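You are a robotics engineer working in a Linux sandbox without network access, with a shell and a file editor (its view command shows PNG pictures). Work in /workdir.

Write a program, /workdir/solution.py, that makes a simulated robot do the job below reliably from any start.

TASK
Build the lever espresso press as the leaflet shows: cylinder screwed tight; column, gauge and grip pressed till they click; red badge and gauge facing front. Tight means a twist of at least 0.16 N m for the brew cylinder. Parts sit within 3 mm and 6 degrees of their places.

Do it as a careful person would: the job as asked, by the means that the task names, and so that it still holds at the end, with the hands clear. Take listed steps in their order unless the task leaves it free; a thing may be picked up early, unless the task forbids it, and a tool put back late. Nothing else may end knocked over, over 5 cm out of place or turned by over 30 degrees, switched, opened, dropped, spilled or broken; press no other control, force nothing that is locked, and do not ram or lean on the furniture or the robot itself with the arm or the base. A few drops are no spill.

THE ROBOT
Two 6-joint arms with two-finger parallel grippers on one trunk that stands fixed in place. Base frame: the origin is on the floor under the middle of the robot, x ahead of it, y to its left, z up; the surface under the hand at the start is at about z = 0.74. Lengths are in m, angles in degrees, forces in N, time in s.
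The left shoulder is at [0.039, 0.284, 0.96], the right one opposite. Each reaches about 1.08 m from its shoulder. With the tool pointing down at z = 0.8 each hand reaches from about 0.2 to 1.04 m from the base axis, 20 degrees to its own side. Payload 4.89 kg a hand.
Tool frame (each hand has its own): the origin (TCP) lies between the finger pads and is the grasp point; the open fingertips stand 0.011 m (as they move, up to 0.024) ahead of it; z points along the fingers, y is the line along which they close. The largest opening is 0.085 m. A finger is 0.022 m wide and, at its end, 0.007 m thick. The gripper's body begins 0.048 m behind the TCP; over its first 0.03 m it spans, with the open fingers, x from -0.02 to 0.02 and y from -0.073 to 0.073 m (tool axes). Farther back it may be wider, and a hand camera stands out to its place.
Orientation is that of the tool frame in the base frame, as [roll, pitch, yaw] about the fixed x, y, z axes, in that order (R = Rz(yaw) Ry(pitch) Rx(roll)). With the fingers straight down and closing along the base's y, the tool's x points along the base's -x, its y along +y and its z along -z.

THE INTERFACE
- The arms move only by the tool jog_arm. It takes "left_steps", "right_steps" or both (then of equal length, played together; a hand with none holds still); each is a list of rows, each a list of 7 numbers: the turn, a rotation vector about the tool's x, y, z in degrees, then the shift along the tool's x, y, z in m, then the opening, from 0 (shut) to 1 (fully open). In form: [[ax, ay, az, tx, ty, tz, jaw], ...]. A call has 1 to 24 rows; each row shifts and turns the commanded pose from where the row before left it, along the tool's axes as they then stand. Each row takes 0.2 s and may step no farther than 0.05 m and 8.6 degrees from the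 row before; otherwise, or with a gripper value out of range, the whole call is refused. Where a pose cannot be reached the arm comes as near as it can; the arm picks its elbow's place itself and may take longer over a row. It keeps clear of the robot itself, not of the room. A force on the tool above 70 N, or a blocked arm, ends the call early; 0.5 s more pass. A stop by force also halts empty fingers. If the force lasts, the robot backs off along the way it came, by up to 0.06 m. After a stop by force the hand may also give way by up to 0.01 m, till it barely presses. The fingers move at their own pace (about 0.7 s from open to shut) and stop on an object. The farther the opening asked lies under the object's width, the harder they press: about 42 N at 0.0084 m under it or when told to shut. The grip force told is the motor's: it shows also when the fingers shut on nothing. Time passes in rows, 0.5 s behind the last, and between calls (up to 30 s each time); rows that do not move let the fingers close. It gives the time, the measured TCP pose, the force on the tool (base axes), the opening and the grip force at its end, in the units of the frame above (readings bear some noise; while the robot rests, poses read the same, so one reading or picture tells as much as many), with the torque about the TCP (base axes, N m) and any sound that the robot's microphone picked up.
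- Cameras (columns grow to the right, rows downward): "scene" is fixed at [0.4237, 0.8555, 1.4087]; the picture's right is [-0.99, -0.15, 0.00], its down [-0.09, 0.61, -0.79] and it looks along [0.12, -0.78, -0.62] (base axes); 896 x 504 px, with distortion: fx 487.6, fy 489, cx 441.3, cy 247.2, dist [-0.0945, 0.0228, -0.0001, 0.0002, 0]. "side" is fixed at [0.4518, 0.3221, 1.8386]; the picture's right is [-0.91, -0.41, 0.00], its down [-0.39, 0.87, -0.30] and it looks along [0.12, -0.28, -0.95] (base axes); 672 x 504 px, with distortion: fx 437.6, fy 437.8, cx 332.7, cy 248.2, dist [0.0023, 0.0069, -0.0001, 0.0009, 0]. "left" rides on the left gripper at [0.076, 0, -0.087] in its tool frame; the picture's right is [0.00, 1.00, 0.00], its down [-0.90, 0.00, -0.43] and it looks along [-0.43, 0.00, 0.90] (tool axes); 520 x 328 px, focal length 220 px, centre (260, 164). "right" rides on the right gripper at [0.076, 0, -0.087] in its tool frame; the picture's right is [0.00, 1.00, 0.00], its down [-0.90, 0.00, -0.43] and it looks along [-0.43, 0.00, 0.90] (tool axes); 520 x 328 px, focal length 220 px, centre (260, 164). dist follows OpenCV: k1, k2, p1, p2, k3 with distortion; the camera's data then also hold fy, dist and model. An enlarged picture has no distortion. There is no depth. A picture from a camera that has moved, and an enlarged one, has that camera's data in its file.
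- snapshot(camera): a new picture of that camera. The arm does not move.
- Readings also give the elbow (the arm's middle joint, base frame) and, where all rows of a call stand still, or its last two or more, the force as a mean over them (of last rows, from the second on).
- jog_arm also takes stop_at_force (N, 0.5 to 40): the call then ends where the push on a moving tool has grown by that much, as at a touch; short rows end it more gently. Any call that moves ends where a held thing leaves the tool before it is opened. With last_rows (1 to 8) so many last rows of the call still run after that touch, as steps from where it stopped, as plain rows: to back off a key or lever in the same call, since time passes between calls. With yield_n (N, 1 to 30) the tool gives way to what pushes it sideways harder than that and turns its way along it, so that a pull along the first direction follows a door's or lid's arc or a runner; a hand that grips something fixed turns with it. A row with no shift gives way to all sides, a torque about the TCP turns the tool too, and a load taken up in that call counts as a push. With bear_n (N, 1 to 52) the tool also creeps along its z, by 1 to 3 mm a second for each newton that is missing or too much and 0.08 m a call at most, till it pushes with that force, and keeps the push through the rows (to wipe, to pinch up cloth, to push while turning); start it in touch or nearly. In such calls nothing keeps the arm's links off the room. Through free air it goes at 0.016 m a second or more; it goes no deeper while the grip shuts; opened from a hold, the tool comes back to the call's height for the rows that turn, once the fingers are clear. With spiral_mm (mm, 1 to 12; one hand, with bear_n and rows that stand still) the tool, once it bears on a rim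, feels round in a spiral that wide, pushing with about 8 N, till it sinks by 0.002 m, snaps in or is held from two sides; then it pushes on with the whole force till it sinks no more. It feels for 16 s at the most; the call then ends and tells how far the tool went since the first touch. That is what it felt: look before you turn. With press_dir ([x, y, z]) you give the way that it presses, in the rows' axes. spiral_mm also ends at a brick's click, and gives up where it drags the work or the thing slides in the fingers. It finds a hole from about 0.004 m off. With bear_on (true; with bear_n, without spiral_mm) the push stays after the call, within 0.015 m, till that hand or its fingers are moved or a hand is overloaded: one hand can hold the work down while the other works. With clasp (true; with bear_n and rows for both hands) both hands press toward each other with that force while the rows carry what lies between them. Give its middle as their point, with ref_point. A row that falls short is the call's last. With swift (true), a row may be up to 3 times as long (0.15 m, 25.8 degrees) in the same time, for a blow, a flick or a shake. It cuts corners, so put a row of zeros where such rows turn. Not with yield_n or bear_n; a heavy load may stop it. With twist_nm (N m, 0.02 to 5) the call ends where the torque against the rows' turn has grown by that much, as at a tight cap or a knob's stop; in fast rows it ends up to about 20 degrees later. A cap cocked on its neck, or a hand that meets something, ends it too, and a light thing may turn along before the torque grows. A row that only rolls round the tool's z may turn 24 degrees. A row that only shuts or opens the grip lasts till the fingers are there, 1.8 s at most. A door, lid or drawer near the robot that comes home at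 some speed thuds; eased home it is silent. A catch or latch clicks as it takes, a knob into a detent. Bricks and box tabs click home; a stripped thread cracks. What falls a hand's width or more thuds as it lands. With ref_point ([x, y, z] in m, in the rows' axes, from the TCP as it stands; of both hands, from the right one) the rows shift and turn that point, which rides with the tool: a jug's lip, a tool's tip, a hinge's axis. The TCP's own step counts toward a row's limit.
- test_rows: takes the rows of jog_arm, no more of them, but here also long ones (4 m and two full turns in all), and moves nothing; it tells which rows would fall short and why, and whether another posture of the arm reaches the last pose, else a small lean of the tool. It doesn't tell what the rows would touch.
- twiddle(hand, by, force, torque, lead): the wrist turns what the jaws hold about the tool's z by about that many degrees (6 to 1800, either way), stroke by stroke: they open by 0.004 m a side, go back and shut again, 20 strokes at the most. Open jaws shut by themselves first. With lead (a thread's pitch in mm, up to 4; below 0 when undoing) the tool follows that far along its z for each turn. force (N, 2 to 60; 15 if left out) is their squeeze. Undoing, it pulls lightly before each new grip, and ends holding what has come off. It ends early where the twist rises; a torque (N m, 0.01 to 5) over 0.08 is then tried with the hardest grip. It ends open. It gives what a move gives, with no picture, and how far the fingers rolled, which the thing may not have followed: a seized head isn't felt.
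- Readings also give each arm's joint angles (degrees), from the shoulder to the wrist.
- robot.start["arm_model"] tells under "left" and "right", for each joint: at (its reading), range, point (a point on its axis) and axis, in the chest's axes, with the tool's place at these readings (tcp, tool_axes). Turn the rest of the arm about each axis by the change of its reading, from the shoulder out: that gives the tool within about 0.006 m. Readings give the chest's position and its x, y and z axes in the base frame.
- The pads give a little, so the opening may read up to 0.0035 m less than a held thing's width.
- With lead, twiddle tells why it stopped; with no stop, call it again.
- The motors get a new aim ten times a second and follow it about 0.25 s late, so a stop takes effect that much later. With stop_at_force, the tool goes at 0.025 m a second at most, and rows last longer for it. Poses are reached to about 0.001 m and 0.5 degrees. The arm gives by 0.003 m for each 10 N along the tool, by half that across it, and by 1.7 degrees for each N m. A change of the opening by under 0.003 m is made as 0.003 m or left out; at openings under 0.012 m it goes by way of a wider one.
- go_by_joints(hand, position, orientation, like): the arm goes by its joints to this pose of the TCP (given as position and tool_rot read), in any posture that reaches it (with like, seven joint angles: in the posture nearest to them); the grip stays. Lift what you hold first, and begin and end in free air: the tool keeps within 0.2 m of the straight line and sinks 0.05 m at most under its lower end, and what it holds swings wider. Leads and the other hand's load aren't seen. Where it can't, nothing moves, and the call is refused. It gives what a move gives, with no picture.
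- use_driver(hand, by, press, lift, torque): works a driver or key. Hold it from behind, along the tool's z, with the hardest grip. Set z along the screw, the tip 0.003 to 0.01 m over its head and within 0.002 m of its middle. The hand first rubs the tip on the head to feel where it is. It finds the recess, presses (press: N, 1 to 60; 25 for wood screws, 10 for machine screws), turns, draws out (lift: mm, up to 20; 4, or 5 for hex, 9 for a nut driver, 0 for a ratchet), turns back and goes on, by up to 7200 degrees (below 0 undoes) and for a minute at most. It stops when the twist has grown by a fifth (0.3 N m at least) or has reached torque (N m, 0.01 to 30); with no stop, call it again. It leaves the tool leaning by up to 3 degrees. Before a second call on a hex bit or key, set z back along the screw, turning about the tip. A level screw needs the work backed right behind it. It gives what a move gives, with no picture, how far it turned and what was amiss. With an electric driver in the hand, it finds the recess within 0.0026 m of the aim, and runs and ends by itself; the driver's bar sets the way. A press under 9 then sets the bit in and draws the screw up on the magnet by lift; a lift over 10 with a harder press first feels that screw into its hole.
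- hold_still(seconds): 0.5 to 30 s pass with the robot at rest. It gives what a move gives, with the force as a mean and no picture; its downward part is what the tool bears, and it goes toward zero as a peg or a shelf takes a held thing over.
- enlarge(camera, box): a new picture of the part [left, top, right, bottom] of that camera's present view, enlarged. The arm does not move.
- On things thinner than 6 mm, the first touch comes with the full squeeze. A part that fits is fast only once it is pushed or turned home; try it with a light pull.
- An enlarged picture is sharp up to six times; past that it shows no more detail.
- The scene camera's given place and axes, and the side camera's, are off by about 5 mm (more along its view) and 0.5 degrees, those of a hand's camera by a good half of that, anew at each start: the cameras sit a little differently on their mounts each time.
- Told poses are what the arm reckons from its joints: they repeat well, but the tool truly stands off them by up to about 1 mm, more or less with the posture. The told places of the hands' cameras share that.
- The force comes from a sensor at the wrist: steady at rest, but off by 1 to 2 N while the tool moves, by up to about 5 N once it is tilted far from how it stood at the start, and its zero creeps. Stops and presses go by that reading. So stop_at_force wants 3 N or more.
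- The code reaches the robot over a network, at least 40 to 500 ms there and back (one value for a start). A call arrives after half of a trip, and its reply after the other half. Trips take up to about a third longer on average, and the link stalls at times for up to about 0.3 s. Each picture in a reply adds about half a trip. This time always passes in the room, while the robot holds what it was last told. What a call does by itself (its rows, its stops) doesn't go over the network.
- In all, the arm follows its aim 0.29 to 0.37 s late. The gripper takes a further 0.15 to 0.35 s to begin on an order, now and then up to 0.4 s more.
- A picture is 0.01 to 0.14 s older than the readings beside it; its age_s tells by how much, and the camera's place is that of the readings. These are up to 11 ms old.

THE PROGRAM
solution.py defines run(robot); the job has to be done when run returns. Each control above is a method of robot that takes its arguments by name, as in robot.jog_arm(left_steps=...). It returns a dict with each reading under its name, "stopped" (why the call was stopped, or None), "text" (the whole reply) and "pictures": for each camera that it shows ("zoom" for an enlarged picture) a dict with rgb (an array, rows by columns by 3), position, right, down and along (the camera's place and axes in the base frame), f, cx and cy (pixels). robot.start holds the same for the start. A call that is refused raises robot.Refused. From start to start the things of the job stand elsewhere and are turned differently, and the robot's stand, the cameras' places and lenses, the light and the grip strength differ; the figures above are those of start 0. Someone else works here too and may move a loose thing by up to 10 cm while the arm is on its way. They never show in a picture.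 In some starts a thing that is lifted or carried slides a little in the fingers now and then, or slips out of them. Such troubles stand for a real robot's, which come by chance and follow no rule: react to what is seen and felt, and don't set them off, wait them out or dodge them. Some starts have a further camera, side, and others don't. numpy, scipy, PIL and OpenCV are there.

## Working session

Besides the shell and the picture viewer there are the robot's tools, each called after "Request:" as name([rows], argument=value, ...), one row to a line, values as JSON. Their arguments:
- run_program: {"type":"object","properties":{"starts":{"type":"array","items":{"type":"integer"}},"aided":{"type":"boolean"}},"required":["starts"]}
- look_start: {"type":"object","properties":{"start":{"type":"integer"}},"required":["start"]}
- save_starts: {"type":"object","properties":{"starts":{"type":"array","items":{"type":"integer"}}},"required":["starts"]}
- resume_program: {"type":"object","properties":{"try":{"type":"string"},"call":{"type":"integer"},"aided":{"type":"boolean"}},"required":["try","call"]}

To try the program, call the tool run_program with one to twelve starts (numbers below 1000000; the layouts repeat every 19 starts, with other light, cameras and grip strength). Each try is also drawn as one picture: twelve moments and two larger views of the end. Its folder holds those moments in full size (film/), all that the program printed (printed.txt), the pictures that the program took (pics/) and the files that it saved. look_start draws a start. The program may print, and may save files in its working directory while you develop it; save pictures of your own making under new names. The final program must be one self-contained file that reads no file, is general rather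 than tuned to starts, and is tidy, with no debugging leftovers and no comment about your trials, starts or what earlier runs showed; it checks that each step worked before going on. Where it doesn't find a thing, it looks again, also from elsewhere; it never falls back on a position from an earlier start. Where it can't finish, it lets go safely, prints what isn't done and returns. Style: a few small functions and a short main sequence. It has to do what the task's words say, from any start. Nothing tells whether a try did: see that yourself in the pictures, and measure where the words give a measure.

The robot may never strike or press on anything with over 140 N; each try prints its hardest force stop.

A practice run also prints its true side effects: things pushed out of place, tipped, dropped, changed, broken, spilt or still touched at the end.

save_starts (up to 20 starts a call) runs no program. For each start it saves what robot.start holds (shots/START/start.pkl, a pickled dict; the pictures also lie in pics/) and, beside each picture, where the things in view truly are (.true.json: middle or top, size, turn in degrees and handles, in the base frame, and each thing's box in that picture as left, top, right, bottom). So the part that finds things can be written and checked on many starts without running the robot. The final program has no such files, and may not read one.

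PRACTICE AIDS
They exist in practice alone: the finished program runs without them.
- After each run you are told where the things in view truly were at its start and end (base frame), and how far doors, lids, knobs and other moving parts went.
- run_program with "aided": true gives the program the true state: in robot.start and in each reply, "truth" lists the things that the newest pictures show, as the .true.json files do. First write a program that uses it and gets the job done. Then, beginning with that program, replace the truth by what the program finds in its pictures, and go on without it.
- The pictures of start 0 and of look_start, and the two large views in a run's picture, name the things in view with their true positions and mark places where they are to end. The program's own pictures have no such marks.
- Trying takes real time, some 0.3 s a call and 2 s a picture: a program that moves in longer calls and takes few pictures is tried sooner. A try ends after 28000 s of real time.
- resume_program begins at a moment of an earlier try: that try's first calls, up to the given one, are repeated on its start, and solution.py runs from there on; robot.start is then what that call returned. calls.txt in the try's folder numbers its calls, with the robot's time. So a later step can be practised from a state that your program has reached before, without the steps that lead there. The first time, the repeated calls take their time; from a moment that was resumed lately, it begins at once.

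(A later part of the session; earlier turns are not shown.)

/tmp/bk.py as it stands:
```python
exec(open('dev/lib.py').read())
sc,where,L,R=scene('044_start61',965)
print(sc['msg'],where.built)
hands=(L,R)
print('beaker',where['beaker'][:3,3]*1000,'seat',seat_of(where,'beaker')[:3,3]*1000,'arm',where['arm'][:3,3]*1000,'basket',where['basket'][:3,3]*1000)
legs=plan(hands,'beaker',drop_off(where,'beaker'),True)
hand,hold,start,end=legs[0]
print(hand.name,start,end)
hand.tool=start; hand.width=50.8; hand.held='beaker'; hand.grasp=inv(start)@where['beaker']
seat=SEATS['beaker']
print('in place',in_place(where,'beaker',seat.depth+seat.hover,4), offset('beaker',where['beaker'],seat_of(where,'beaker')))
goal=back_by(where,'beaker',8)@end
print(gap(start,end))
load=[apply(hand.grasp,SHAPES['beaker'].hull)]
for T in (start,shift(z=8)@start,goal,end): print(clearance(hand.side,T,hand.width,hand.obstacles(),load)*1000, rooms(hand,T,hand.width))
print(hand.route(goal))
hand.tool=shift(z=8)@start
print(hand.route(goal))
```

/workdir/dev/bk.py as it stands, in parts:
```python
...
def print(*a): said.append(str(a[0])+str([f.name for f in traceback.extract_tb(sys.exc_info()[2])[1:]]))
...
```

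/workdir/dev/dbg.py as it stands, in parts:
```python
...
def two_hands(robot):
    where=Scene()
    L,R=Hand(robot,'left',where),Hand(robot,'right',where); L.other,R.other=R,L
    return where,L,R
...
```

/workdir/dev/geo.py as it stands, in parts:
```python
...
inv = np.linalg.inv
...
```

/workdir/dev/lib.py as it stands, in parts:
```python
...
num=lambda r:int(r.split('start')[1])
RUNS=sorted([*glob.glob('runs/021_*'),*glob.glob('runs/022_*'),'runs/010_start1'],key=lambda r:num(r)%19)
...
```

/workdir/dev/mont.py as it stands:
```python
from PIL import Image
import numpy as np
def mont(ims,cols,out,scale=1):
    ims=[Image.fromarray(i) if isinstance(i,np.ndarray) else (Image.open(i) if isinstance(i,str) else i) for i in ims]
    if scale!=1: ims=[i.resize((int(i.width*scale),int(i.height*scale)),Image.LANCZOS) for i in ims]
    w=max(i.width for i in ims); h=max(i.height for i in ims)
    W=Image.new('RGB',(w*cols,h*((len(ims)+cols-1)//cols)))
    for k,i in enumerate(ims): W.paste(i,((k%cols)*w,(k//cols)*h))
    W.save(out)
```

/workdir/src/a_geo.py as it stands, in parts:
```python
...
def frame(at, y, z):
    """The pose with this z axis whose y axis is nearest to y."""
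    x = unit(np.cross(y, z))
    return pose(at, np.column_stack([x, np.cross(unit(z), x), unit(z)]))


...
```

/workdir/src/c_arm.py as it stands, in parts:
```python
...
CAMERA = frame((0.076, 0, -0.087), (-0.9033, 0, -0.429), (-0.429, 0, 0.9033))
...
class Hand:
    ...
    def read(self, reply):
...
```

View /workdir/runs/059_start83/film.png

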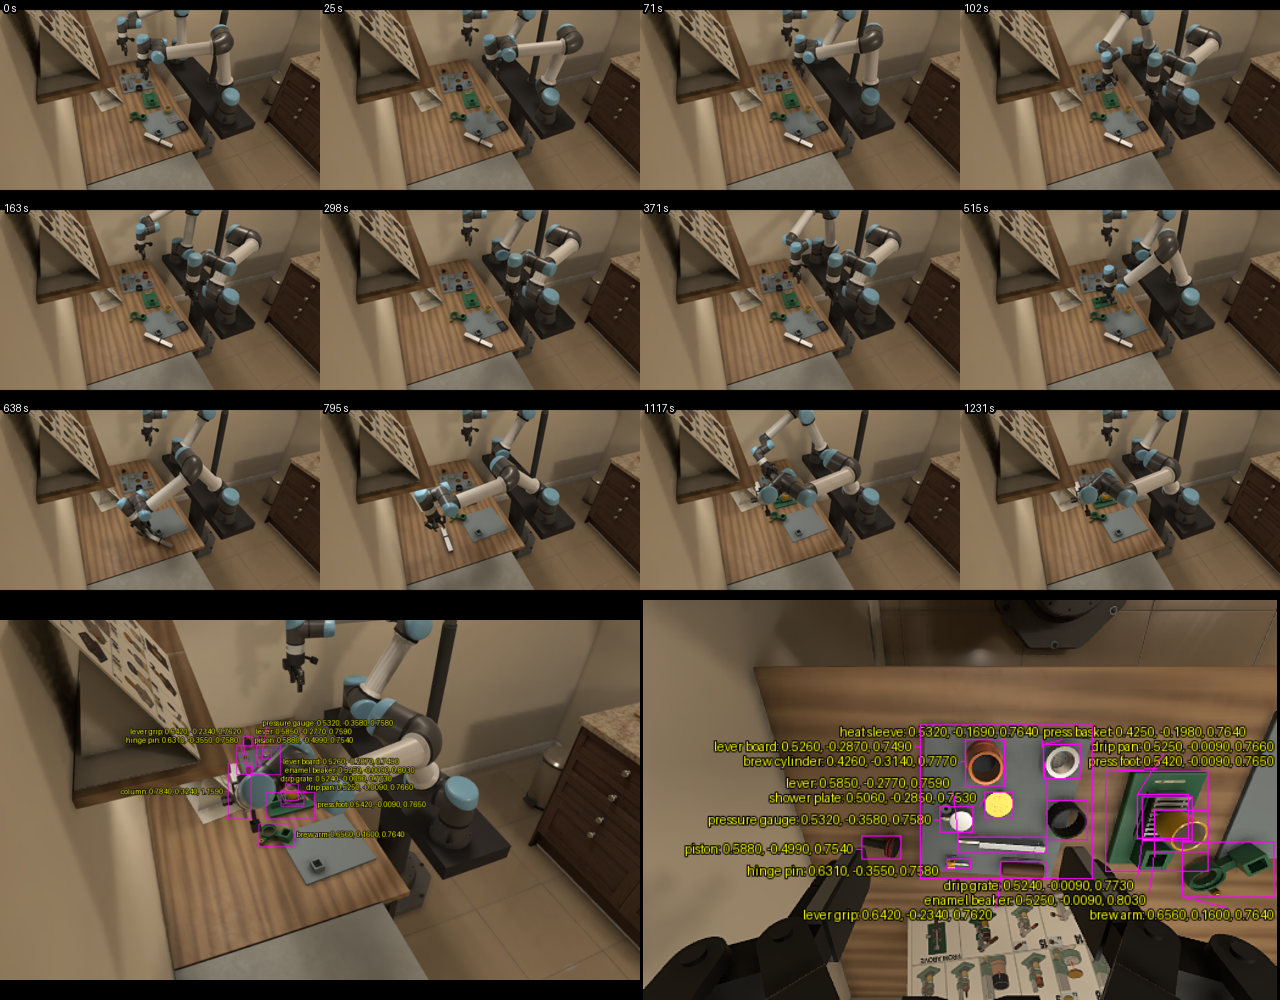

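View /workdir/runs/059_start84/film.png

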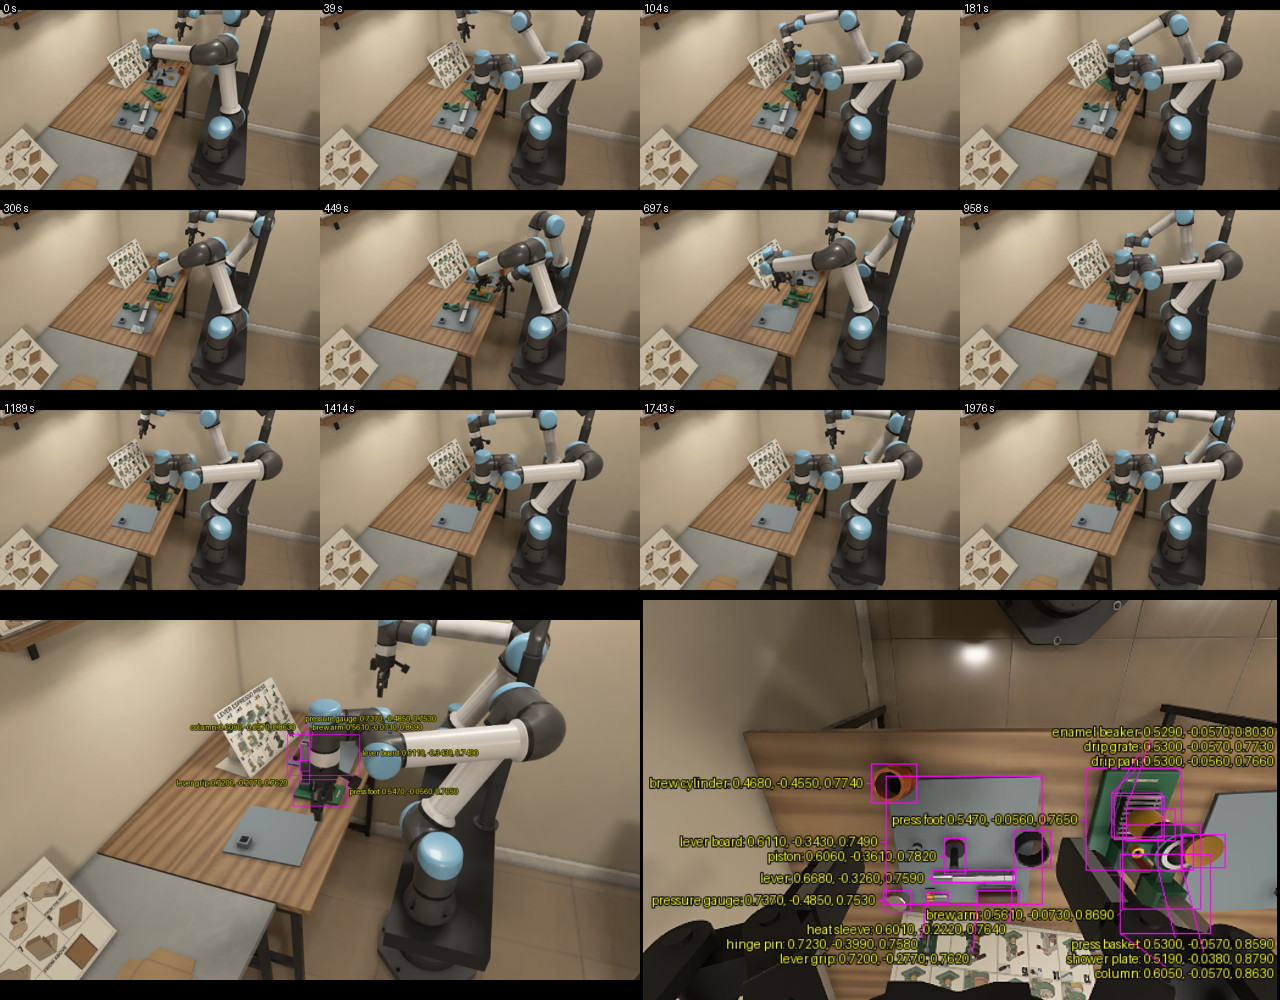

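```bash
cd /workdir && sed -n '330,372p' runs/059_start83/calls.txt | tr '\n' ';'; ls runs/059_start83/pics | grep png | tr '\n' ' ' | cut -c 900-3000; cat dev/pm.py dev/peek.py; grep -n enlarge runs/059_start83/calls.txt | awk '{print NR": "$1}' | sed -n '75,125p' | tr '\n' ' '
```

```text
330 785.7 s enlarge;331 795.0 s jog_arm;332 800.7 s jog_arm;333 803.5 s jog_arm;334 803.6 s enlarge;335 804.8 s jog_arm;336 807.0 s jog_arm;337 808.4 s jog_arm;338 809.8 s jog_arm;339 811.2 s jog_arm;340 812.6 s jog_arm;341 814.0 s jog_arm;342 820.0 s jog_arm;343 824.4 s jog_arm;344 831.0 s jog_arm;345 831.1 s enlarge;346 836.6 s jog_arm;347 836.7 s enlarge;348 845.4 s jog_arm;349 848.6 s jog_arm;350 848.7 s enlarge;351 853.1 s jog_arm;352 853.2 s enlarge;353 853.5 s enlarge;354 863.5 s jog_arm;355 866.3 s jog_arm;356 872.7 s jog_arm;357 872.9 s enlarge;358 878.5 s jog_arm;359 878.7 s enlarge;360 887.3 s jog_arm;361 890.5 s jog_arm;362 890.6 s enlarge;363 895.0 s jog_arm;364 895.1 s enlarge;365 895.3 s enlarge;366 905.1 s jog_arm;367 907.9 s jog_arm;368 914.4 s jog_arm;369 914.5 s enlarge;370 920.0 s jog_arm;371 920.1 s enlarge;372 928.7 s jog_arm;188_zoom.png 190_zoom.png 194_zoom.png 196_zoom.png 200_zoom.png 210_zoom.png 211_zoom.png 217_zoom.png 218_zoom.png 224_zoom.png 226_zoom.png 230_zoom.png 232_zoom.png 235_zoom.png 248_zoom.png 249_zoom.png 255_zoom.png 256_zoom.png 266_zoom.png 268_zoom.png 271_zoom.png 273_zoom.png 276_zoom.png 287_zoom.png 288_zoom.png 297_zoom.png 300_zoom.png 304_zoom.png 306_zoom.png 311_zoom.png 324_zoom.png 325_zoom.png 332_zoom.png 333_zoom.png 349_zoom.png 351_zoom.png 353_zoom.png 357_zoom.png 358_zoom.png 369_zoom.png 371_zoom.png 376_zoom.png 387_zoom.png 389_zoom.png 393_zoom.png 395_zoom.png 396_zoom.png 400_zoom.png 402_zoom.png 406_zoom.png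 408_zoom.png 409_zoom.png 413_zoom.png 415_zoom.png 418_zoom.png 420_zoom.png 421_zoom.png 436_zoom.png 438_zoom.png 443_zoom.png 454_zoom.png 456_zoom.png 459_zoom.png 461_zoom.png 462_zoom.png 467_zoom.png 469_zoom.png 472_zoom.png 474_zoom.png 475_zoom.png 479_zoom.png 482_zoom.png 485_zoom.png 487_zoom.png 488_zoom.png 492_zoom.png 494_zoom.png 497_zoom.png 500_zoom.png 501_zoom.png 505_zoom.png 507_zoom.png 510_zoom.png 512_zoom.png 513_zoom.png 
# pm.py run first last [cols scale]: montage of a try's own pictures by their numbers
import sys,glob; sys.path.insert(0,'dev')
from mont import mont
num=lambda f:int(f.split('/')[-1].split('_')[0])
fs=[f for f in sorted(glob.glob(f'runs/{sys.argv[1]}/pics/*_zoom.png'),key=num) if int(sys.argv[2])<=num(f)<=int(sys.argv[3])]
mont(fs,int(sys.argv[4]) if len(sys.argv)>4 else 6,'/tmp/m.png',float(sys.argv[5]) if len(sys.argv)>5 else 0.45); print([num(f) for f in fs])
def run(robot):
    print(robot.start['text'])
    r=robot.snapshot(camera='scene')
    for t in r['truth']:
        if t['name'] in ('press foot','drip pan','drip grate','enamel beaker','brew cylinder','column'): print(t['name'],t['centre'],t['yaw'],t.get('tilt'))
75: 192:192 76: 194:194 77: 197:197 78: 199:199 79: 202:202 80: 214:214 81: 215:215 82: 221:221 83: 222:222 84: 231:231 85: 233:233 86: 236:236 87: 238:238 88: 241:241 89: 251:251 90: 252:252 91: 261:261 92: 263:263 93: 267:267 94: 269:269 95: 273:273 96: 286:286 97: 287:287 98: 293:293 99: 294:294 100: 309:309 101: 311:311 102: 313:313 103: 316:316 104: 317:317 105: 328:328 106: 330:330 107: 334:334 108: 345:345 109: 347:347 110: 350:350 111: 352:352 112: 353:353 113: 357:357 114: 359:359 115: 362:362 116: 364:364 117: 365:365 118: 369:369 119: 371:371 120: 374:374 121: 376:376 122: 377:377 123: 391:391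 124: 393:393 125: 397:397 
```

```bash
cd /workdir && python3 dev/pm.py 059_start83 304 396 4 0.7; cat runs/059_start83/pics/332_zoom.json
```

```text
[304, 306, 311, 324, 325, 332, 333, 349, 351, 353, 357, 358, 369, 371, 376, 387, 389, 393, 395, 396]
{"position": [0.6173, -0.01, 1.0562], "right": [0.0054, 0.9998, 0.0204], "down": [0.9509, 0.0012, -0.3097], "along": [-0.3097, 0.0211, -0.9506], "f": 708.4, "cx": 271.4, "cy": -17.0, "age_s": 0.026}
```

View /tmp/m.png

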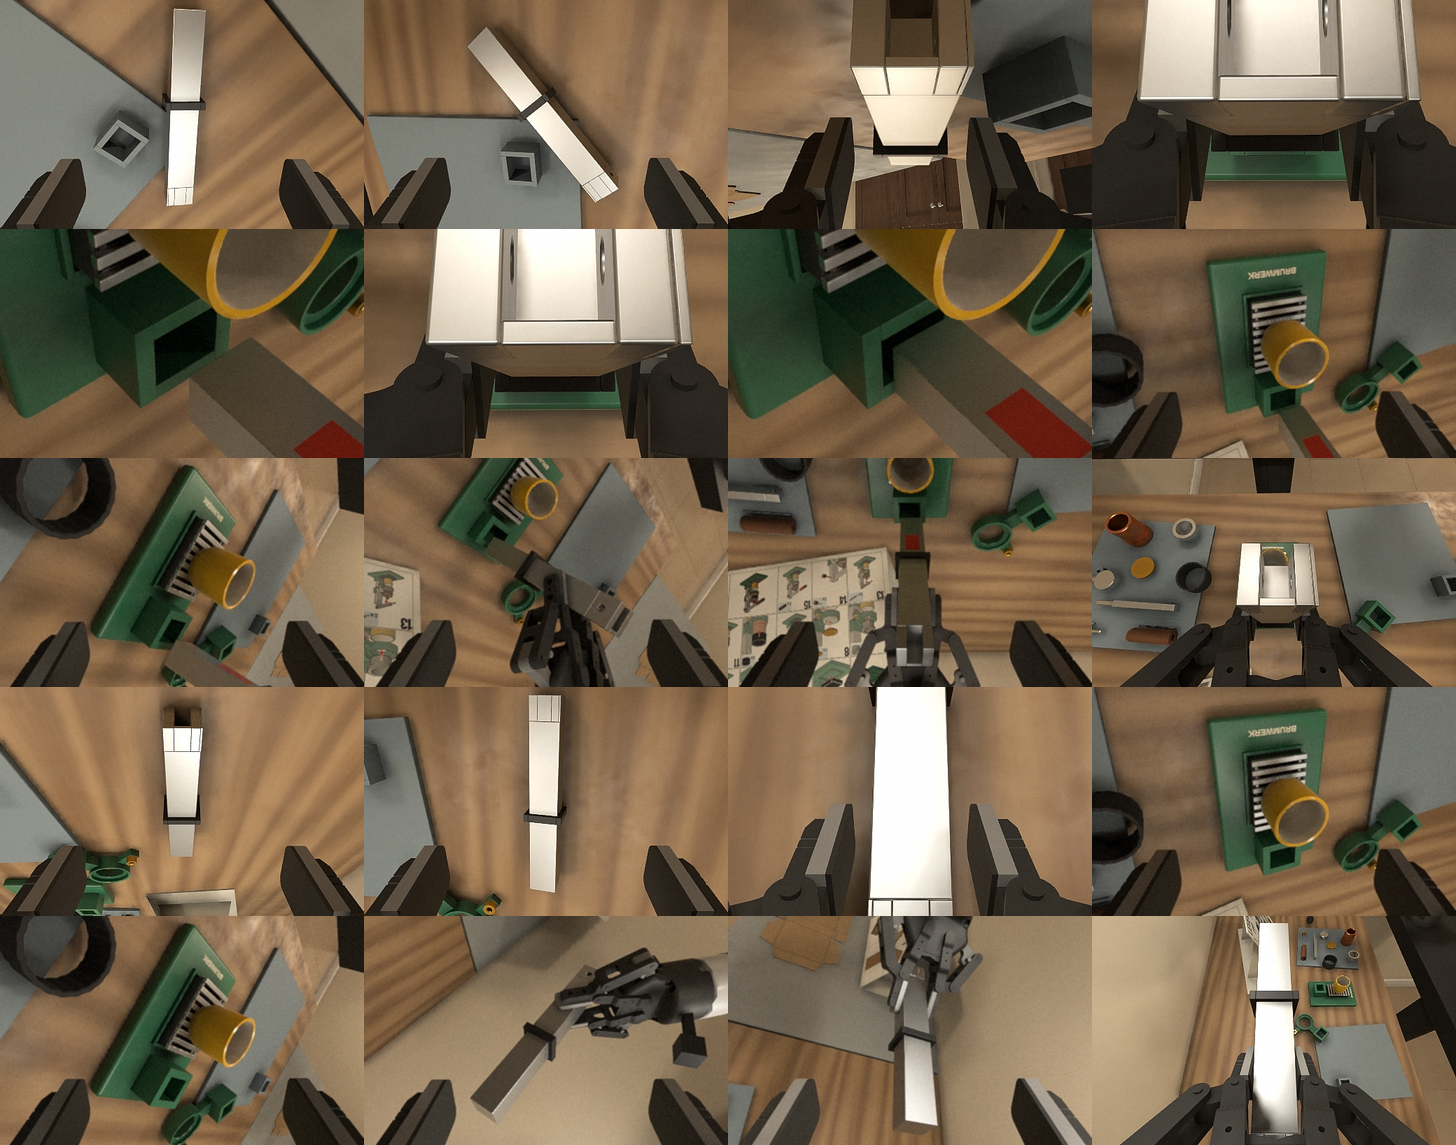

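```bash
cd /workdir && grep -n enlarge runs/059_start84/calls.txt | awk '{print $1"@"$2}' | sed 's/^[0-9]*://' | sed -n '95,400p' | tr '\n' ' '; echo; ls runs/059_start84/pics | grep zoom.png | sed 's/_zoom.png//' | sort -n | sed -n '95,400p' | tr '\n' ' '
```

```text
403@957.5 405@963.2 407@967.3 409@970.6 411@974.9 413@981.1 415@985.5 419@993.0 422@1003.0 424@1007.6 427@1014.0 429@1016.7 431@1019.5 433@1022.0 435@1025.1 437@1027.8 439@1030.8 441@1033.7 444@1040.0 446@1042.7 448@1045.4 450@1047.9 452@1051.1 454@1053.6 456@1056.3 458@1059.2 461@1067.4 463@1071.8 466@1080.3 468@1084.4 471@1093.7 473@1098.8 475@1128.8 477@1133.3 479@1139.5 481@1144.3 483@1148.3 486@1155.6 488@1158.3 490@1161.3 492@1163.8 494@1167.0 496@1169.5 498@1172.2 500@1175.1 503@1181.4 505@1184.2 507@1187.1 509@1189.6 511@1192.7 513@1195.2 515@1198.0 517@1200.8 520@1208.8 522@1213.3 525@1221.9 527@1225.2 530@1232.9 532@1238.0 534@1270.8 536@1274.2 538@1281.2 540@1285.2 542@1290.6 544@1295.1 546@1306.8 548@1311.9 550@1319.0 552@1324.0 554@1330.1 556@1335.0 558@1341.6 560@1346.8 562@1351.1 565@1360.9 567@1365.8 570@1372.1 572@1374.9 574@1377.5 576@1380.1 578@1383.2 580@1385.7 582@1388.6 584@1391.4 587@1397.7 589@1400.6 591@1403.4 593@1405.9 595@1409.0 597@1411.5 599@1414.2 601@1417.2 604@1425.8 606@1430.3 608@1436.5 610@1441.2 612@1470.8 614@1475.1 618@1484.2 620@1488.8 622@1492.8 625@1498.9 627@1503.9 630@1510.9 632@1513.8 634@1516.8 636@1519.4 638@1522.5 640@1525.1 642@1528.0 644@1530.8 647@1537.0 649@1539.8 651@1542.8 653@1545.4 655@1548.5 657@1551.0 659@1554.0 661@1556.7 664@1565.1 666@1569.7 668@1575.1 670@1579.0 672@1608.7 674@1613.2 681@1631.6 685@1639.2 687@1644.7 689@1649.0 691@1654.6 693@1659.0 695@1665.0 697@1669.6 699@1675.7 701@1680.4 703@1684.5 706@1692.7 708@1696.6 712@1708.2 714@1711.3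 717@1717.8 719@1720.8 721@1723.5 723@1726.0 725@1729.1 727@1731.6 729@1734.4 731@1737.1 734@1743.5 736@1746.2 738@1748.9 740@1751.5 742@1754.6 744@1757.1 746@1759.8 748@1762.7 751@1771.2 753@1775.8 755@1782.0 757@1786.7 759@1819.7 761@1824.0 765@1832.9 767@1837.5 769@1841.5 772@1847.5 774@1852.5 776@1856.2 778@1860.8 781@1867.1 783@1869.8 785@1872.6 787@1875.2 789@1878.3 791@1880.8 793@1883.8 795@1886.7 798@1892.9 800@1895.6 802@1898.4 804@1900.8 806@1904.0 808@1906.5 810@1909.5 812@1912.4 815@1920.8 817@1925.3 819@1931.7 821@1936.3 823@1966.2 825@1970.5 
450 453 455 457 459 461 463 467 470 472 476 478 480 482 484 486 488 490 493 495 497 499 501 503 505 507 511 513 516 518 521 523 526 528 530 532 534 537 539 541 543 545 547 549 551 554 556 558 561 563 565 567 569 572 574 577 579 582 584 587 589 591 593 595 597 599 601 603 605 607 609 612 614 616 619 621 624 626 628 630 632 634 636 638 641 643 645 647 649 651 654 656 659 661 663 665 667 669 673 676 678 681 683 686 688 690 692 694 696 698 700 703 705 707 709 711 713 715 717 720 723 725 727 729 731 738 742 744 746 749 751 753 755 757 759 761 764 766 770 772 775 777 779 781 783 785 787 789 793 795 797 799 801 803 805 807 810 812 814 816 818 820 824 827 829 832 834 836 838 841 843 845 847 849 851 853 855 858 860 862 864 866 868 870 872 875 877 879 882 884 886 
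```

```bash
cd /workdir && python3 dev/pm.py 059_start84 436 472 4 0.7; cp /tmp/m.png /tmp/m1.png; python3 dev/pm.py 059_start84 572 616 4 0.7
```

```text
[448, 450, 453, 455, 457, 459, 461, 463, 467, 470, 472]
[572, 574, 577, 579, 582, 584, 587, 589, 591, 593, 595, 597, 599, 601, 603, 605, 607, 609, 612, 614, 616]
```

View /tmp/m1.png

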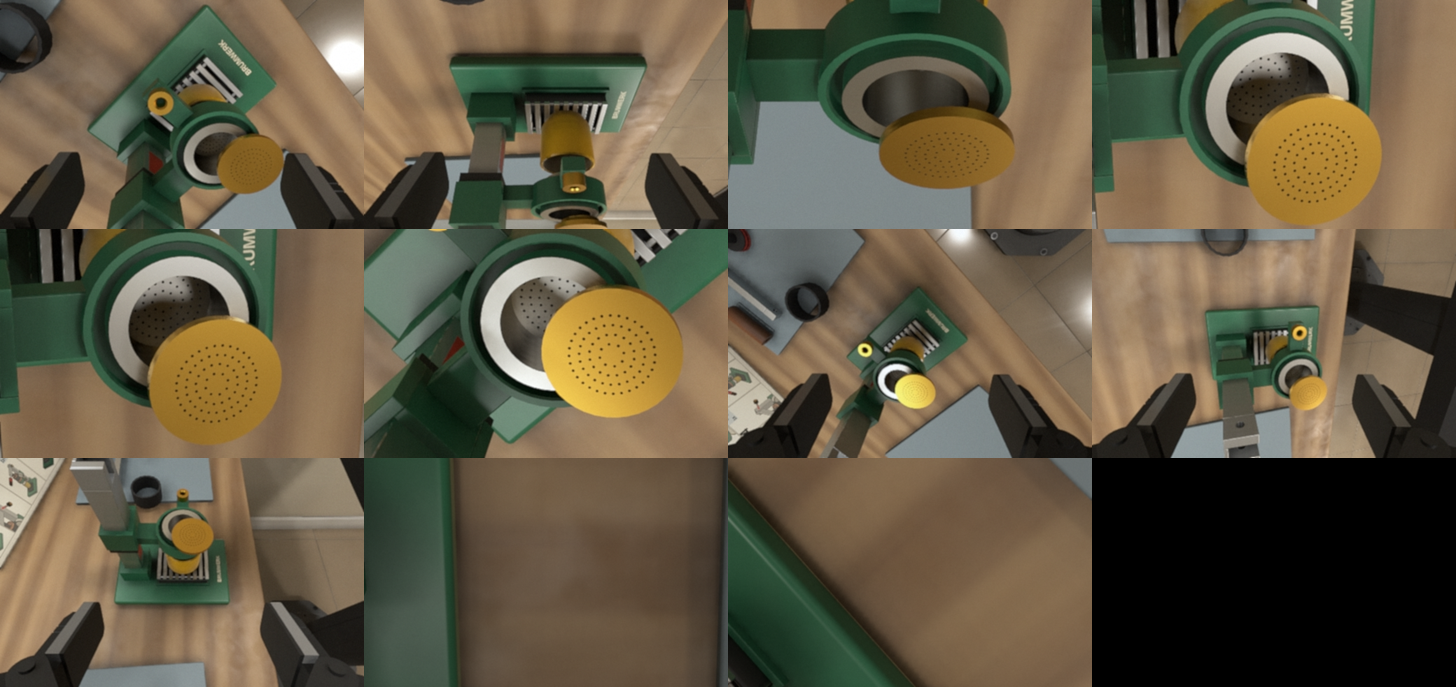

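View /tmp/m.png

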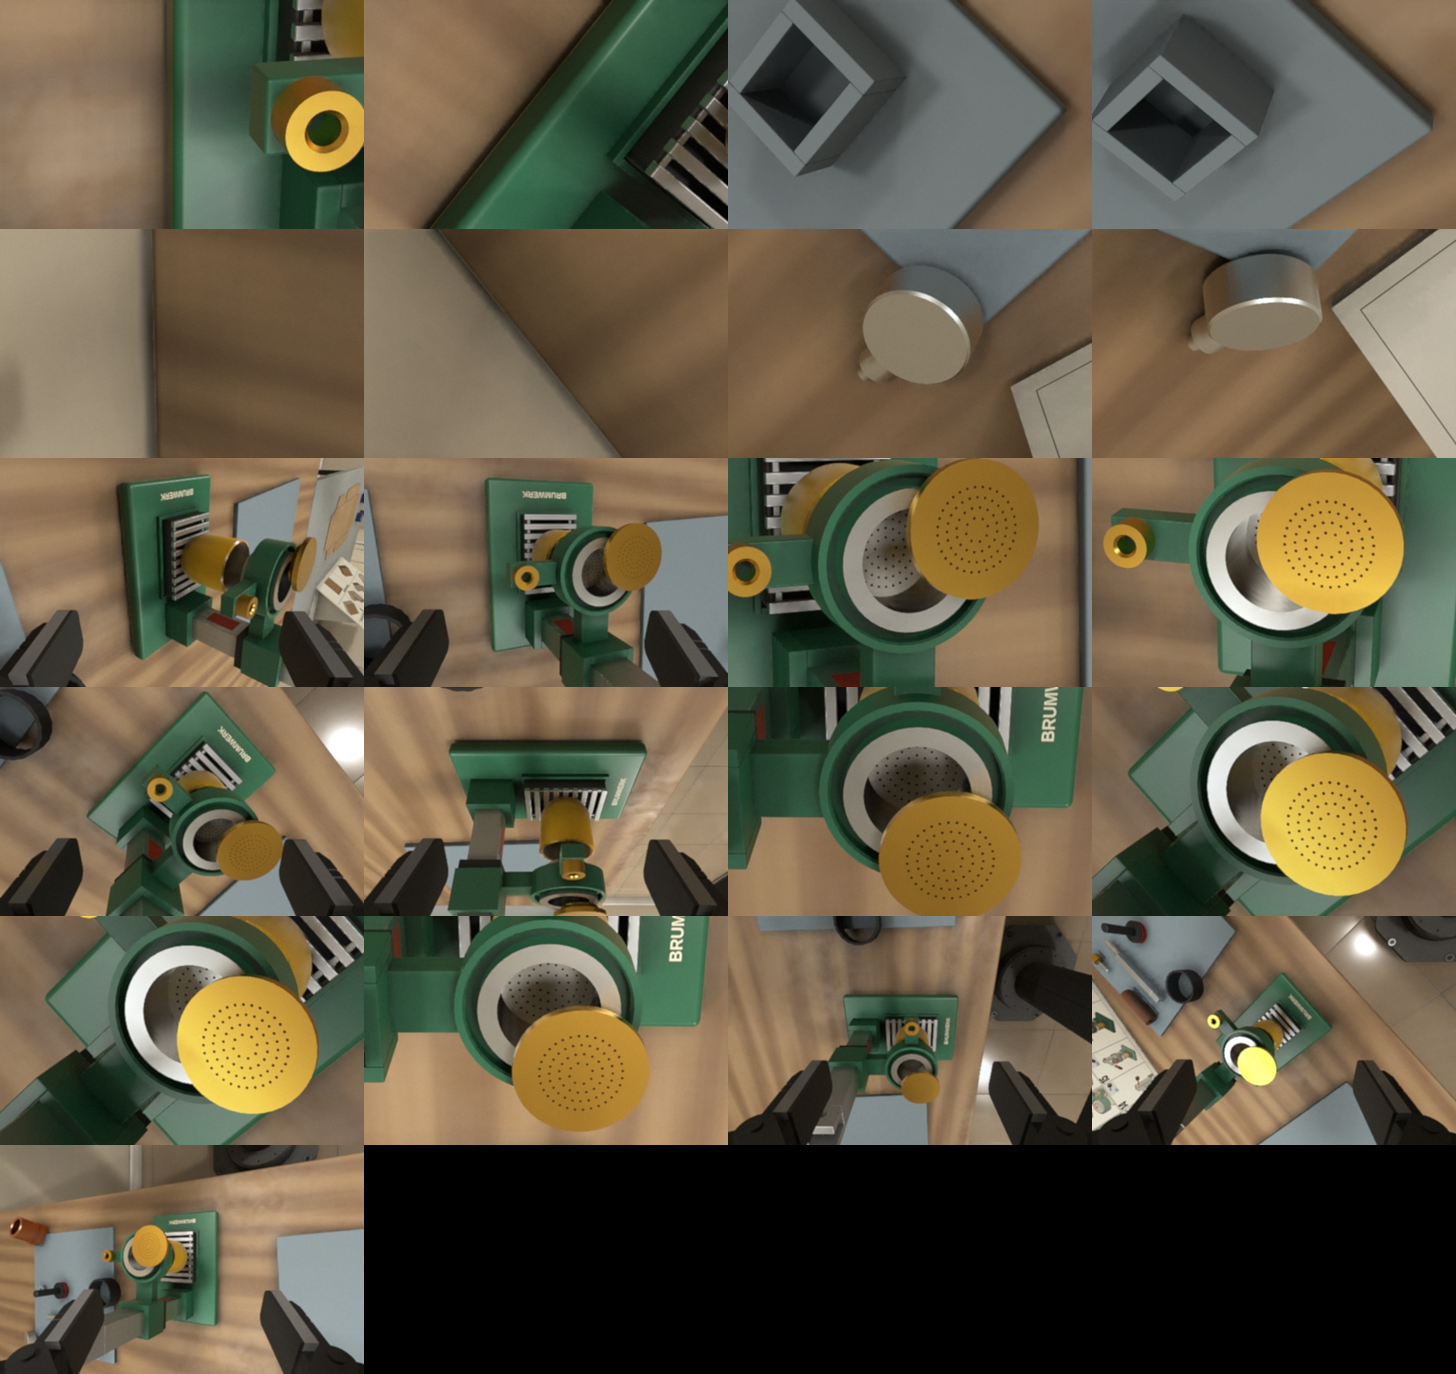

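```bash
cd /workdir && sed -n '1,/^def best_fit/p' src/e_search.py; sed -n '/^def find_parts/,/^def find_near/p' src/e_search.py; sed -n 1,45p src/d_vision.py
```

```text
# ---------------------------------------------------------------- searching the table

def likeness(tints, colour):
    """From 0 to 1: how well these tints suit a colour, and how much better than the background."""
    def near(name):
        mean, spread = np.split(np.float32(COLOURS[name]), 2)
        return np.exp(-0.5 * (((tints - mean) / spread) ** 2).sum(-1))
    return near(colour) / (near(colour) + 0.03 + 0.5 * sum(map(near, {'wood', 'board', 'floor'} - {colour})))


def gradient_products(image):
    dx, dy = np.gradient(image, axis=(0, 1))
    return (dx * dx).sum(2), (dy * dy).sum(2), (dx * dy).sum(2)


class Layers:
    """Views laid over each other in level planes: an edge or colour stays sharp at its true height.

    Many views show a thing as from above. A single one is a close view, and shows it as from its own place.
    """

    def __init__(self, views, low=(0.15, -0.76), high=(1.15, 0.66), cell=3 * MM):
        self.low, self.cell, self.size = np.array(low), cell, np.rint(np.subtract(high, low) / cell).astype(int)
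        self.levels, self.tints, self.edges, self.maps = TABLE + np.arange(0, 0.081, 2.6 * cell), [], [], {}
        self.open, self.close, where = np.ones(self.size, bool), len(views) == 1, views[0].hand.where
        tall = {name: T for name, T in where.items() if name in ('leaflet', *where.built[1:])}
        images = [cv2.GaussianBlur(np.dstack([view.image, view.tints]), (0, 0), view.f * cell) for view in views]
        masks = [view.unblocked(tall) for view in views]
        for z in self.levels:
            total = sum(self.lay(*picture, z) for picture in zip(views, images, masks))
            mean = (total[..., :5] / np.maximum(total[..., 5:], 1)).astype(np.float32)
            self.tints.append(mean[..., :3])
            self.edges.append(cv2.GaussianBlur(mean[..., 3:], (0, 0), 0.7))
            self.open &= total[..., 5] + (z > TABLE) > 0
        self.eye, self.floors = pose(Z * (TABLE + 0.5)) @ DOWN, [BOARD - 0.003]
        if self.close:
            self.eye, self.floors = inv(views[0].camera) @ pose((*np.add(low, high) / 2, 0)), [TABLE, BOARD]
        if where.built and 'foot' in where and self.outline(apply(where['foot'], SHAPES['foot'].hull)).any():
            self.floors.append(TABLE + 0.018)

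    def lay(self, view, image, mask, z):
        """Per cell: tint, edge direction (as a doubled angle) and 1, all where the view covers it."""
        cells = np.dstack([*(np.indices(self.size) * self.cell + self.low[:, None, None]), np.full(self.size, z)])
        uv = view.pixels(apply(inv(view.camera), cells)).astype(np.float32)
        flat = np.dstack([cv2.remap(part.copy(), uv, None, cv2.INTER_LINEAR) for part in np.split(image, 2, 2)])
        shading = cv2.GaussianBlur(flat[..., :3], (0, 0), 1.5) if self.close else 0
        xx, yy, xy = gradient_products(flat[..., :3] - shading)
        scale = xx + yy + 0.45 ** 2
        values = np.dstack([flat[..., 3:], (yy - xx) / scale, -2 * xy / scale, np.ones_like(xx)])
        return values * cv2.remap(mask, uv, None, cv2.INTER_NEAREST)[..., None]

    def map(self, level, kind):
        """How well each cell of a level suits a colour, or an edge in one of twelve directions."""
        if (level, kind) not in self.maps:
            if kind in COLOURS:
                values = likeness(self.tints[level], kind)
            else:
                values = self.edges[level] @ np.float32([np.cos(kind * np.pi / 6), np.sin(kind * np.pi / 6)])
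            self.maps[level, kind] = values * self.open
        return self.maps[level, kind]

    def scores(self, points, kinds, weights):
        """For each cell: how well these samples suit when they are shifted there."""
        total, (n, m) = np.zeros(self.size, np.float32), self.size
        levels = np.abs(points[:, 2:] - self.levels).argmin(1)
        for (i, j), level, kind, weight in zip(np.rint(points[:, :2] / self.cell).astype(int), levels, kinds, weights):
            if abs(i) < n and abs(j) < m:
                part = total[max(-i, 0):n - max(i, 0), max(-j, 0):m - max(j, 0)]
                shifted = self.map(level, kind)[max(i, 0):n + min(i, 0), max(j, 0):m + min(j, 0)]
                cv2.scaleAdd(shifted, weight, part, part)
        return total

    def suit(self, name, T):
        """For each cell: how well the edges and colours of a thing at T suit when it is shifted there."""
        shape, local = SHAPES[name], self.eye @ T
        tris, ray = apply(local, shape.tris), unit(inv(self.eye)[:3, 3] - Z * TABLE)
        edges = spread_out(shape.edges(local, tris), 56 + int(150 * shape.radius), shape.weights)
        skin = np.flatnonzero(shape.normals[:150] @ (ray @ T[:3, :3]) > 0.3)
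        skin = skin[in_sight(apply(local, shape.skin[skin]), tris)][:20] if len(skin) else skin
        along = shape.tangents[edges] @ T[:3, :3].T
        return self.scores(apply(T, np.vstack([shape.points[edges], shape.skin[skin]])),
                           [*edge_kinds(along - along[:, 2:] * ray / ray[2]), *shape.colours[skin]],
                           [1 / len(edges)] * len(edges) + [0.5 / max(len(skin), 1)] * len(skin))

    def peak(self, scores):
        return np.append(self.low + np.array(np.unravel_index(scores.argmax(), scores.shape)) * self.cell, 0)

    def outline(self, points):
        """The cells that these points span, and those next to them."""
        cells = ((points[:, :2] - self.low) / self.cell)[:, ::-1].astype(np.int32)
        mask = cv2.fillConvexPoly(np.zeros(self.size, np.uint8), cv2.convexHull(cells), 1)
        return cv2.dilate(mask, np.ones((3, 3))) > 0

    def restrict(self, cells):
        self.open, self.maps = self.open & cells, {}

    def erase(self, name, T):
        """Takes a known thing out of the search, or for the table all that lies beyond it."""
        if name == 'table':
            self.restrict(self.outline(apply(T, np.array([*product((-0.6, 0.6), (-0.42, 0.4), [0])]))))
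        elif name not in ('foot', *BOARDS):
            self.restrict(~self.outline(apply(T, (SHAPES | BULK)[name].hull)))


def edge_kinds(along):
    """The nearest of twelve directions."""
    return np.rint(np.arctan2(along[..., 1], along[..., 0]) * 12 / np.pi).astype(int) % 12


def spread_out(indices, count, weights):
    total = np.cumsum(weights[indices])
    return indices[np.searchsorted(total, (np.arange(count) + 0.5) / count * total[-1])]


def resting(name, up, height=TABLE):
    """The pose of a thing that has its middle over the origin and this axis up, and touches that height."""
    T = inv(frame((0, 0, 0), X + Y if abs(up[2]) > 0.5 else Z, up)) @ pose(-SHAPES[name].middle)
    return pose(Z * (height - apply(T, SHAPES[name].points)[:, 2].min())) @ T


def guesses(stack, name, T, yaws):
    """The score and the best place, by these layers together, of a thing that rests like T, for each of these turns."""
    for P in (turn(Z, yaw) @ T for yaw in yaws):
        scores = sum(layers.suit(name, P) for layers in stack)
        yield scores.max(), pose(stack[0].peak(scores)) @ P


def distinct(name, found, count, kept=()):
    """Adds the poses of the best guesses to those kept, no two alike."""
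    kept, wanted = list(kept), len(kept) + count
    for _, T in sorted(found, key=lambda guess: -guess[0]):
        if len(kept) < wanted and all(max(np.divide(offset(name, T, P), (0.005, 18))) > 1 for P in kept):
            kept.append(T)
    return kept


def yaws_of(name, up):
    """The turns about the vertical that tell the poses of a part with this axis up apart."""
    upright = not up[:2].any()
    span = 180 if name in TWOFOLD and upright else 360
    return [0] if name in ROUND and upright else np.arange(0, span, min(12, 0.3 / SHAPES[name].radius))


def candidates(stack, name):
    """A few likely poses of a loose part for each way that it may rest."""
    kept = []
    for up in RESTS[name]:
        found = [guess for height in ([TABLE] if name == 'foot' else stack[0].floors)
                 for guess in guesses(stack, name, resting(name, up, height), yaws_of(name, up))]
        for lean in (0.25, 0.5) if name in ROUND and not up[:2].any() else ():
            found += guesses(stack, name, resting(name, up + lean * X), range(0, 360, 45))
        kept = distinct(name, found, 2 if kept else 4, kept)
    return kept


def odd_candidates(stack, name):
    """Likely poses of a part that leans on something or lies on top of it, any way up."""
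    sweep = 1 if name in ROUND else 180 if name in TWOFOLD else 360
    ups = [(turn(Z, a) @ turn(Y, b))[:3, 2] for b in range(0, 181, 20)
           for a in np.arange(0, sweep, 22.5 / max(np.sin(np.radians(b)), 0.01))]
    return distinct(name, [guess for up, height in product(ups, (BOARD - 0.003, BOARD + 0.012, BOARD + 0.027))
                           for guess in guesses(stack, name, resting(name, up, height), yaws_of(name, up))], 16)


def look_alikes(name, T):
    """The poses in which a part has nearly the same outline."""
    point, axis, step = {'gauge': (Z * 38 * MM, Y, 20), 'column': (0 * Z, Z, 90),
                         'grate': (Z * 7 * MM, X, 180)}.get(name, (SHAPES[name].middle, X, 180))
    return [T @ shift(y=y) @ twist(np.r_[np.radians(a) * axis, 0, 0, 0], point)
            for a in range(0, 360, step) for y in ((0, -9.4, 9.4) if name == 'grate' else (0,))]


def symmetries(name, count=24):
    n = count if name in ROUND else 2 if name in TWOFOLD else 1
    return [turn(Z, 360 * k / n) for k in range(n)]


def offset(name, A, B):
    """Distance and angle between two poses of a part, not counting turns that leave it the same."""
    distance = norm(apply(A, SHAPES[name].middle) - apply(B, SHAPES[name].middle))
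    return distance, angle(A[:3, 2], B[:3, 2]) if name in ROUND else min(gap(A @ S, B)[1] for S in symmetries(name))


def colour_match(views, where, name):
    """How well the colours of a thing show in the views; each colour counts alike."""
    shape, scores = SHAPES[name], {}
    for view in views:
        points = apply(inv(view.camera) @ where[name], shape.skin)
        uv = view.pixels(points)
        seen = view.inside(uv) & in_sight(points, view.triangles(where))
        for colour in set(shape.colours[seen]):
            u, v = np.rint(uv[seen & (shape.colours == colour)]).astype(int).T
            scores.setdefault(colour, []).extend(likeness(view.tints[v, u], colour))
    return np.mean([np.mean(s) for s in scores.values() if len(s) > 5] or [0])


def back_to_front(views, where, name):
    """Whether the dial's fine marks, or the badge's red, show on the part's back or are missing from its front."""
    votes = 0
    for view, side in product(views, (1, -1) if name in FACES else ()):
        T = inv(view.camera) @ where[name]
        points = apply(T, FACES[name] * (1, side, 1) * MM)
        uv, scale = view.pixels(points), view.f * MM / norm(points[0])
        u, v = np.rint(uv[view.inside(uv) & in_sight(points, view.triangles(where))]).astype(int).T
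        u, v = np.array([u, v])[:, view.unblocked({})[v, u] > 0]
        if len(u) > 300 and side * T[:3, 1] @ unit(points[0]) > 0.3 and scale > {'gauge': 2.2, 'column': 1}[name]:
            grey = view.image.mean(2)
            marks = cv2.morphologyEx(grey, cv2.MORPH_BLACKHAT, np.ones((int(2.5 * scale) | 1,) * 2)) / grey
            shown = (marks[v, u] > 0.04).mean() > 0.045 if name == 'gauge' else np.median(view.tints[v, u, 0]) > 0.55
            votes += side if shown else -side
    return votes < 0


def sunk(where, name):
    """How deep (m) a part would reach into the table or a board."""
    frames, sizes = blocks_of({other: where[other] for other in ('table', *BOARDS) if other in where})
    floors = sizes[:, :2].min(1) > 0.12
    return -distances(apply(where[name], SHAPES[name].hull), frames[floors], sizes[floors]).min()


def best_fit(views, where, name, starts, reaches=(10, 5, 2.5, 1.2)):
def find_parts(views, where, names):
    """Finds these loose parts, each in the room that the ones before it leave. Returns those that showed poorly."""
    before = {name: [where.pop(name)] for name in names if name in where}
    layers, doubtful = Layers(views), []
    for name in set(where) - set(where.built):
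        layers.erase(name, where[name])
    for name in names:
        whole, best = layers.open, before.get(name, [])
        for _ in range(4):
            starts = candidates([layers], name)
            share, best = identify(views, where, name, best + starts)[0], [where[name]]
            if share > 0.6:
                break
            for T in starts:
                layers.erase(name, T)
        else:
            doubtful.append(name)
        layers.open = whole
        layers.restrict(~layers.outline(apply(where[name], SHAPES[name].hull)) | (share < 0.45))
    return doubtful


def find_near(views, where, name):


# ---------------------------------------------------------------- fitting shapes to pictures

class View:
    """A hand camera's picture, with the grippers as they stood."""

    def __init__(self, picture, hand):
        self.hand, self.rgb, self.f = hand, picture['rgb'], picture['f']
        self.centre = np.array([picture['cx'], picture['cy']]) - 0.5
        self.told = frame(picture['position'], picture['down'], picture['along'])
        self.image = cv2.GaussianBlur(np.sqrt(self.rgb.astype(np.float32) + 4), (0, 0), 0.8)
        self.grain = 0.4 + 2.5 * np.median(norm(self.image[:, 2:] - self.image[:, :-2], axis=2))
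        self.grippers = [(gripper(round(min(h.width, 85))), h.tool) for h in (hand, hand.other)]

    @cached_property
    def tints(self):
        """Per pixel: log(red / green), log(blue / green) and log brightness, against the table's."""
        log = np.log(cv2.blur(self.rgb, (3, 3)) + 4.0) - self.hand.table_colour
        return np.dstack([log[..., 0] - log[..., 1], log[..., 2] - log[..., 1], log.mean(2)]).astype(np.float32)

    def unblocked(self, where):
        """1 for the pixels that lie well off these things, the grippers and the picture's border, else 0."""
        mask = np.ones(self.rgb.shape[:2], np.uint8)
        for corners in self.pixels(self.triangles(where, ())).clip(-5000, 5000).astype(np.int32):
            cv2.fillConvexPoly(mask, corners, 0)
        return cv2.erode(mask, np.ones((13, 13)), borderValue=0)

    @property
    def camera(self):
        return self.told @ self.hand.mount

    def pixels(self, points):
        return points[..., :2] / np.maximum(points[..., 2:], 1e-3) * self.f + self.centre

    def inside(self, uv, margin=3):
        return ((uv > margin) & (uv < np.array(self.rgb.shape[1::-1]) - 1 - margin)).all(-1)

    def triangles(self, where, but=BULK):
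        """All that may hide something, in the camera's frame."""
        things = [((SHAPES | BULK)[name], T) for name, T in where.items() if name not in but] + self.grippers
        tris = np.concatenate([apply(inv(self.camera) @ T, shape.tris) for shape, T in things])
        return tris[tris[..., 2].min(1) > 0.02]
```

```bash
cd /workdir && cat dev/bk.py | head -40; cat > dev/offl.py <<'E'
# helpers: scene from a start's truth + views from a try's own pictures
import json
def pic(run,n):
    d=json.load(open(f'runs/{run}/pics/{n:03d}_zoom.json')); d['rgb']=cv2.imread(f'runs/{run}/pics/{n:03d}_zoom.png')[...,::-1].copy()
    for k in('position','down','along'): d[k]=np.array(d[k])
    return d
def tool_of(d): return frame(d['position'],d['down'],d['along'])@inv(CAMERA)
def layout(start):
    run=[r for r in RUNS if num(r)%19==start%19][0]
    class Rb: start=pickle.load(open('shots/1/start.pkl','rb'))
    where,L,R=two_hands(Rb); where.update(pickle.load(open('dev/gt.pkl','rb'))[run][0]); L.tool,R.tool=L.homes[0],R.homes[0]
    return where,L,R
E
cat > dev/t.py <<'E'
exec(open('dev/lib.py').read()); exec(open('dev/offl.py').read())
where,L,R=layout(83)
for n in where: print(n,where[n][:3,3])
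print(tool_of(pic('059_start83',376)),tool_of(pic('059_start83',396)),sep='\n')
E
python3 dev/t.py
```

```text
"""offline dry run of re-seating the beaker in a built press: python3 dev/bk.py [run ...]"""
exec(open('dev/lib.py').read())
class Dry:
    class Refused(Exception): pass
    def __init__(s,state): s.start=s.st=dict(state); s.rows=0; s.calls=0; s.least=(9,'')
    def jog_arm(s,**kw):
        s.calls+=1; stopped=None
        for hand in s.hands:
            h=hand.name
            R=Rotation.from_euler('xyz',s.st[h+'_tool_rot'],degrees=True); p=np.array(s.st[h+'_position'])
            for r in kw.get(h+'_steps',[]):
                assert np.linalg.norm(r[:3])<8.6 and np.linalg.norm(r[3:6])<.05,r
                p=p+R.apply(r[3:6]); R=R*Rotation.from_rotvec(r[:3],degrees=True); s.rows+=1
                w=s.st[h+'_grip_width']=r[6]*.085 if r[6] else .0508 if where.built[2:3]==['grate'] or 'grate' in where.built or hand.held=='beaker' or norm(middle_of(where,'beaker')-p)<.025 else .0555
                T=pose(p,R.as_matrix())
                if hand.held and 'stop_at_force' in kw:
                    load=[apply(hand.grasp,SHAPES[hand.held].hull)]
                    if least_distance(apply(T,load[0]),hand.obstacles())<-0.3*MM: stopped='force'; break
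                load=[apply(hand.grasp,SHAPES[hand.held].hull)] if hand.held else []
                c=clearance(hand.side,T,w*1000,blocks_of({n:P for n,P in where.items() if n not in('beaker','grate')}),load)
                if c<s.least[0]: s.least=(c,f'{[f.name for f in traceback.extract_stack()[3:-2]]} held {hand.held} {rooms(hand,T,w*1000)}')
            s.st[h+'_tool_rot']=R.as_euler('xyz',degrees=True); s.st[h+'_position']=p
        return dict(s.st,stopped=stopped,text='')
import types
shoot=lambda h,*a:types.SimpleNamespace(told=h.tool@CAMERA); fit=lambda *a:([.8]*3,); find_near=lambda *a:(.8,.8); back_to_front=lambda *a:False; best_fit=lambda *a:0; polish=lambda *a:(.8,)
said=[]
def LOG(msg,*a,**k):
    if msg.startswith('plan'): said.append(msg)
_print=print
def print(*a): said.append(str(a[0])+str([f.name for f in traceback.extract_tb(sys.exc_info()[2])[1:]]))
rng=np.random.default_rng(int(os.environ.get('SEED',0)))
for run in sys.argv[1:]:
    for case in os.environ.get('CASES','4 8 14 22 up side').split():
        label=case
        calls,w,hs,state,truth=pickle.load(open(f'runs/{run}/state_review.pkl','rb'))
        rb=Dry(state); where,L,R=two_hands(rb); hands=rb.hands=(L,R); where.update(w); where.built=[n for n in ORDER if n!='beaker']
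        for h,d in zip(hands,hs): h.__dict__.update(d)
        a=rng.uniform(0,360)
        if case[0]=='g':
            where.built.remove('grate'); sg=rng.choice([-1,1]); home=seat_of(where,'grate')
table [ 0.7  -0.05  0.74]
leaflet [ 0.74 -0.25  0.74]
foot [ 0.49 -0.01  0.74]
frame board [0.49 0.27 0.74]
lever board [ 0.53 -0.29  0.74]
pan [0.37 0.35 0.75]
grate [0.4  0.26 0.75]
beaker [0.41 0.17 0.75]
column [0.52 0.49 0.75]
arm [0.66 0.13 0.75]
basket [ 0.43 -0.2   0.75]
plate [ 0.51 -0.29  0.75]
cylinder [ 0.43 -0.31  0.75]
sleeve [ 0.53 -0.17  0.75]
piston [ 0.59 -0.47  0.76]
gauge [ 0.53 -0.39  0.76]
lever [ 0.59 -0.2   0.76]
pin [ 0.63 -0.38  0.76]
grip [ 0.65 -0.19  0.76]
[[-0.   -1.    0.    0.78]
 [-0.68  0.   -0.73  0.4 ]
 [ 0.73 -0.   -0.68  0.79]
 [ 0.    0.    0.    1.  ]]
[[-0.01 -1.    0.    0.78]
 [-0.67  0.   -0.74  0.37]
 [ 0.74 -0.01 -0.67  1.17]
 [ 0.    0.    0.    1.  ]]
```

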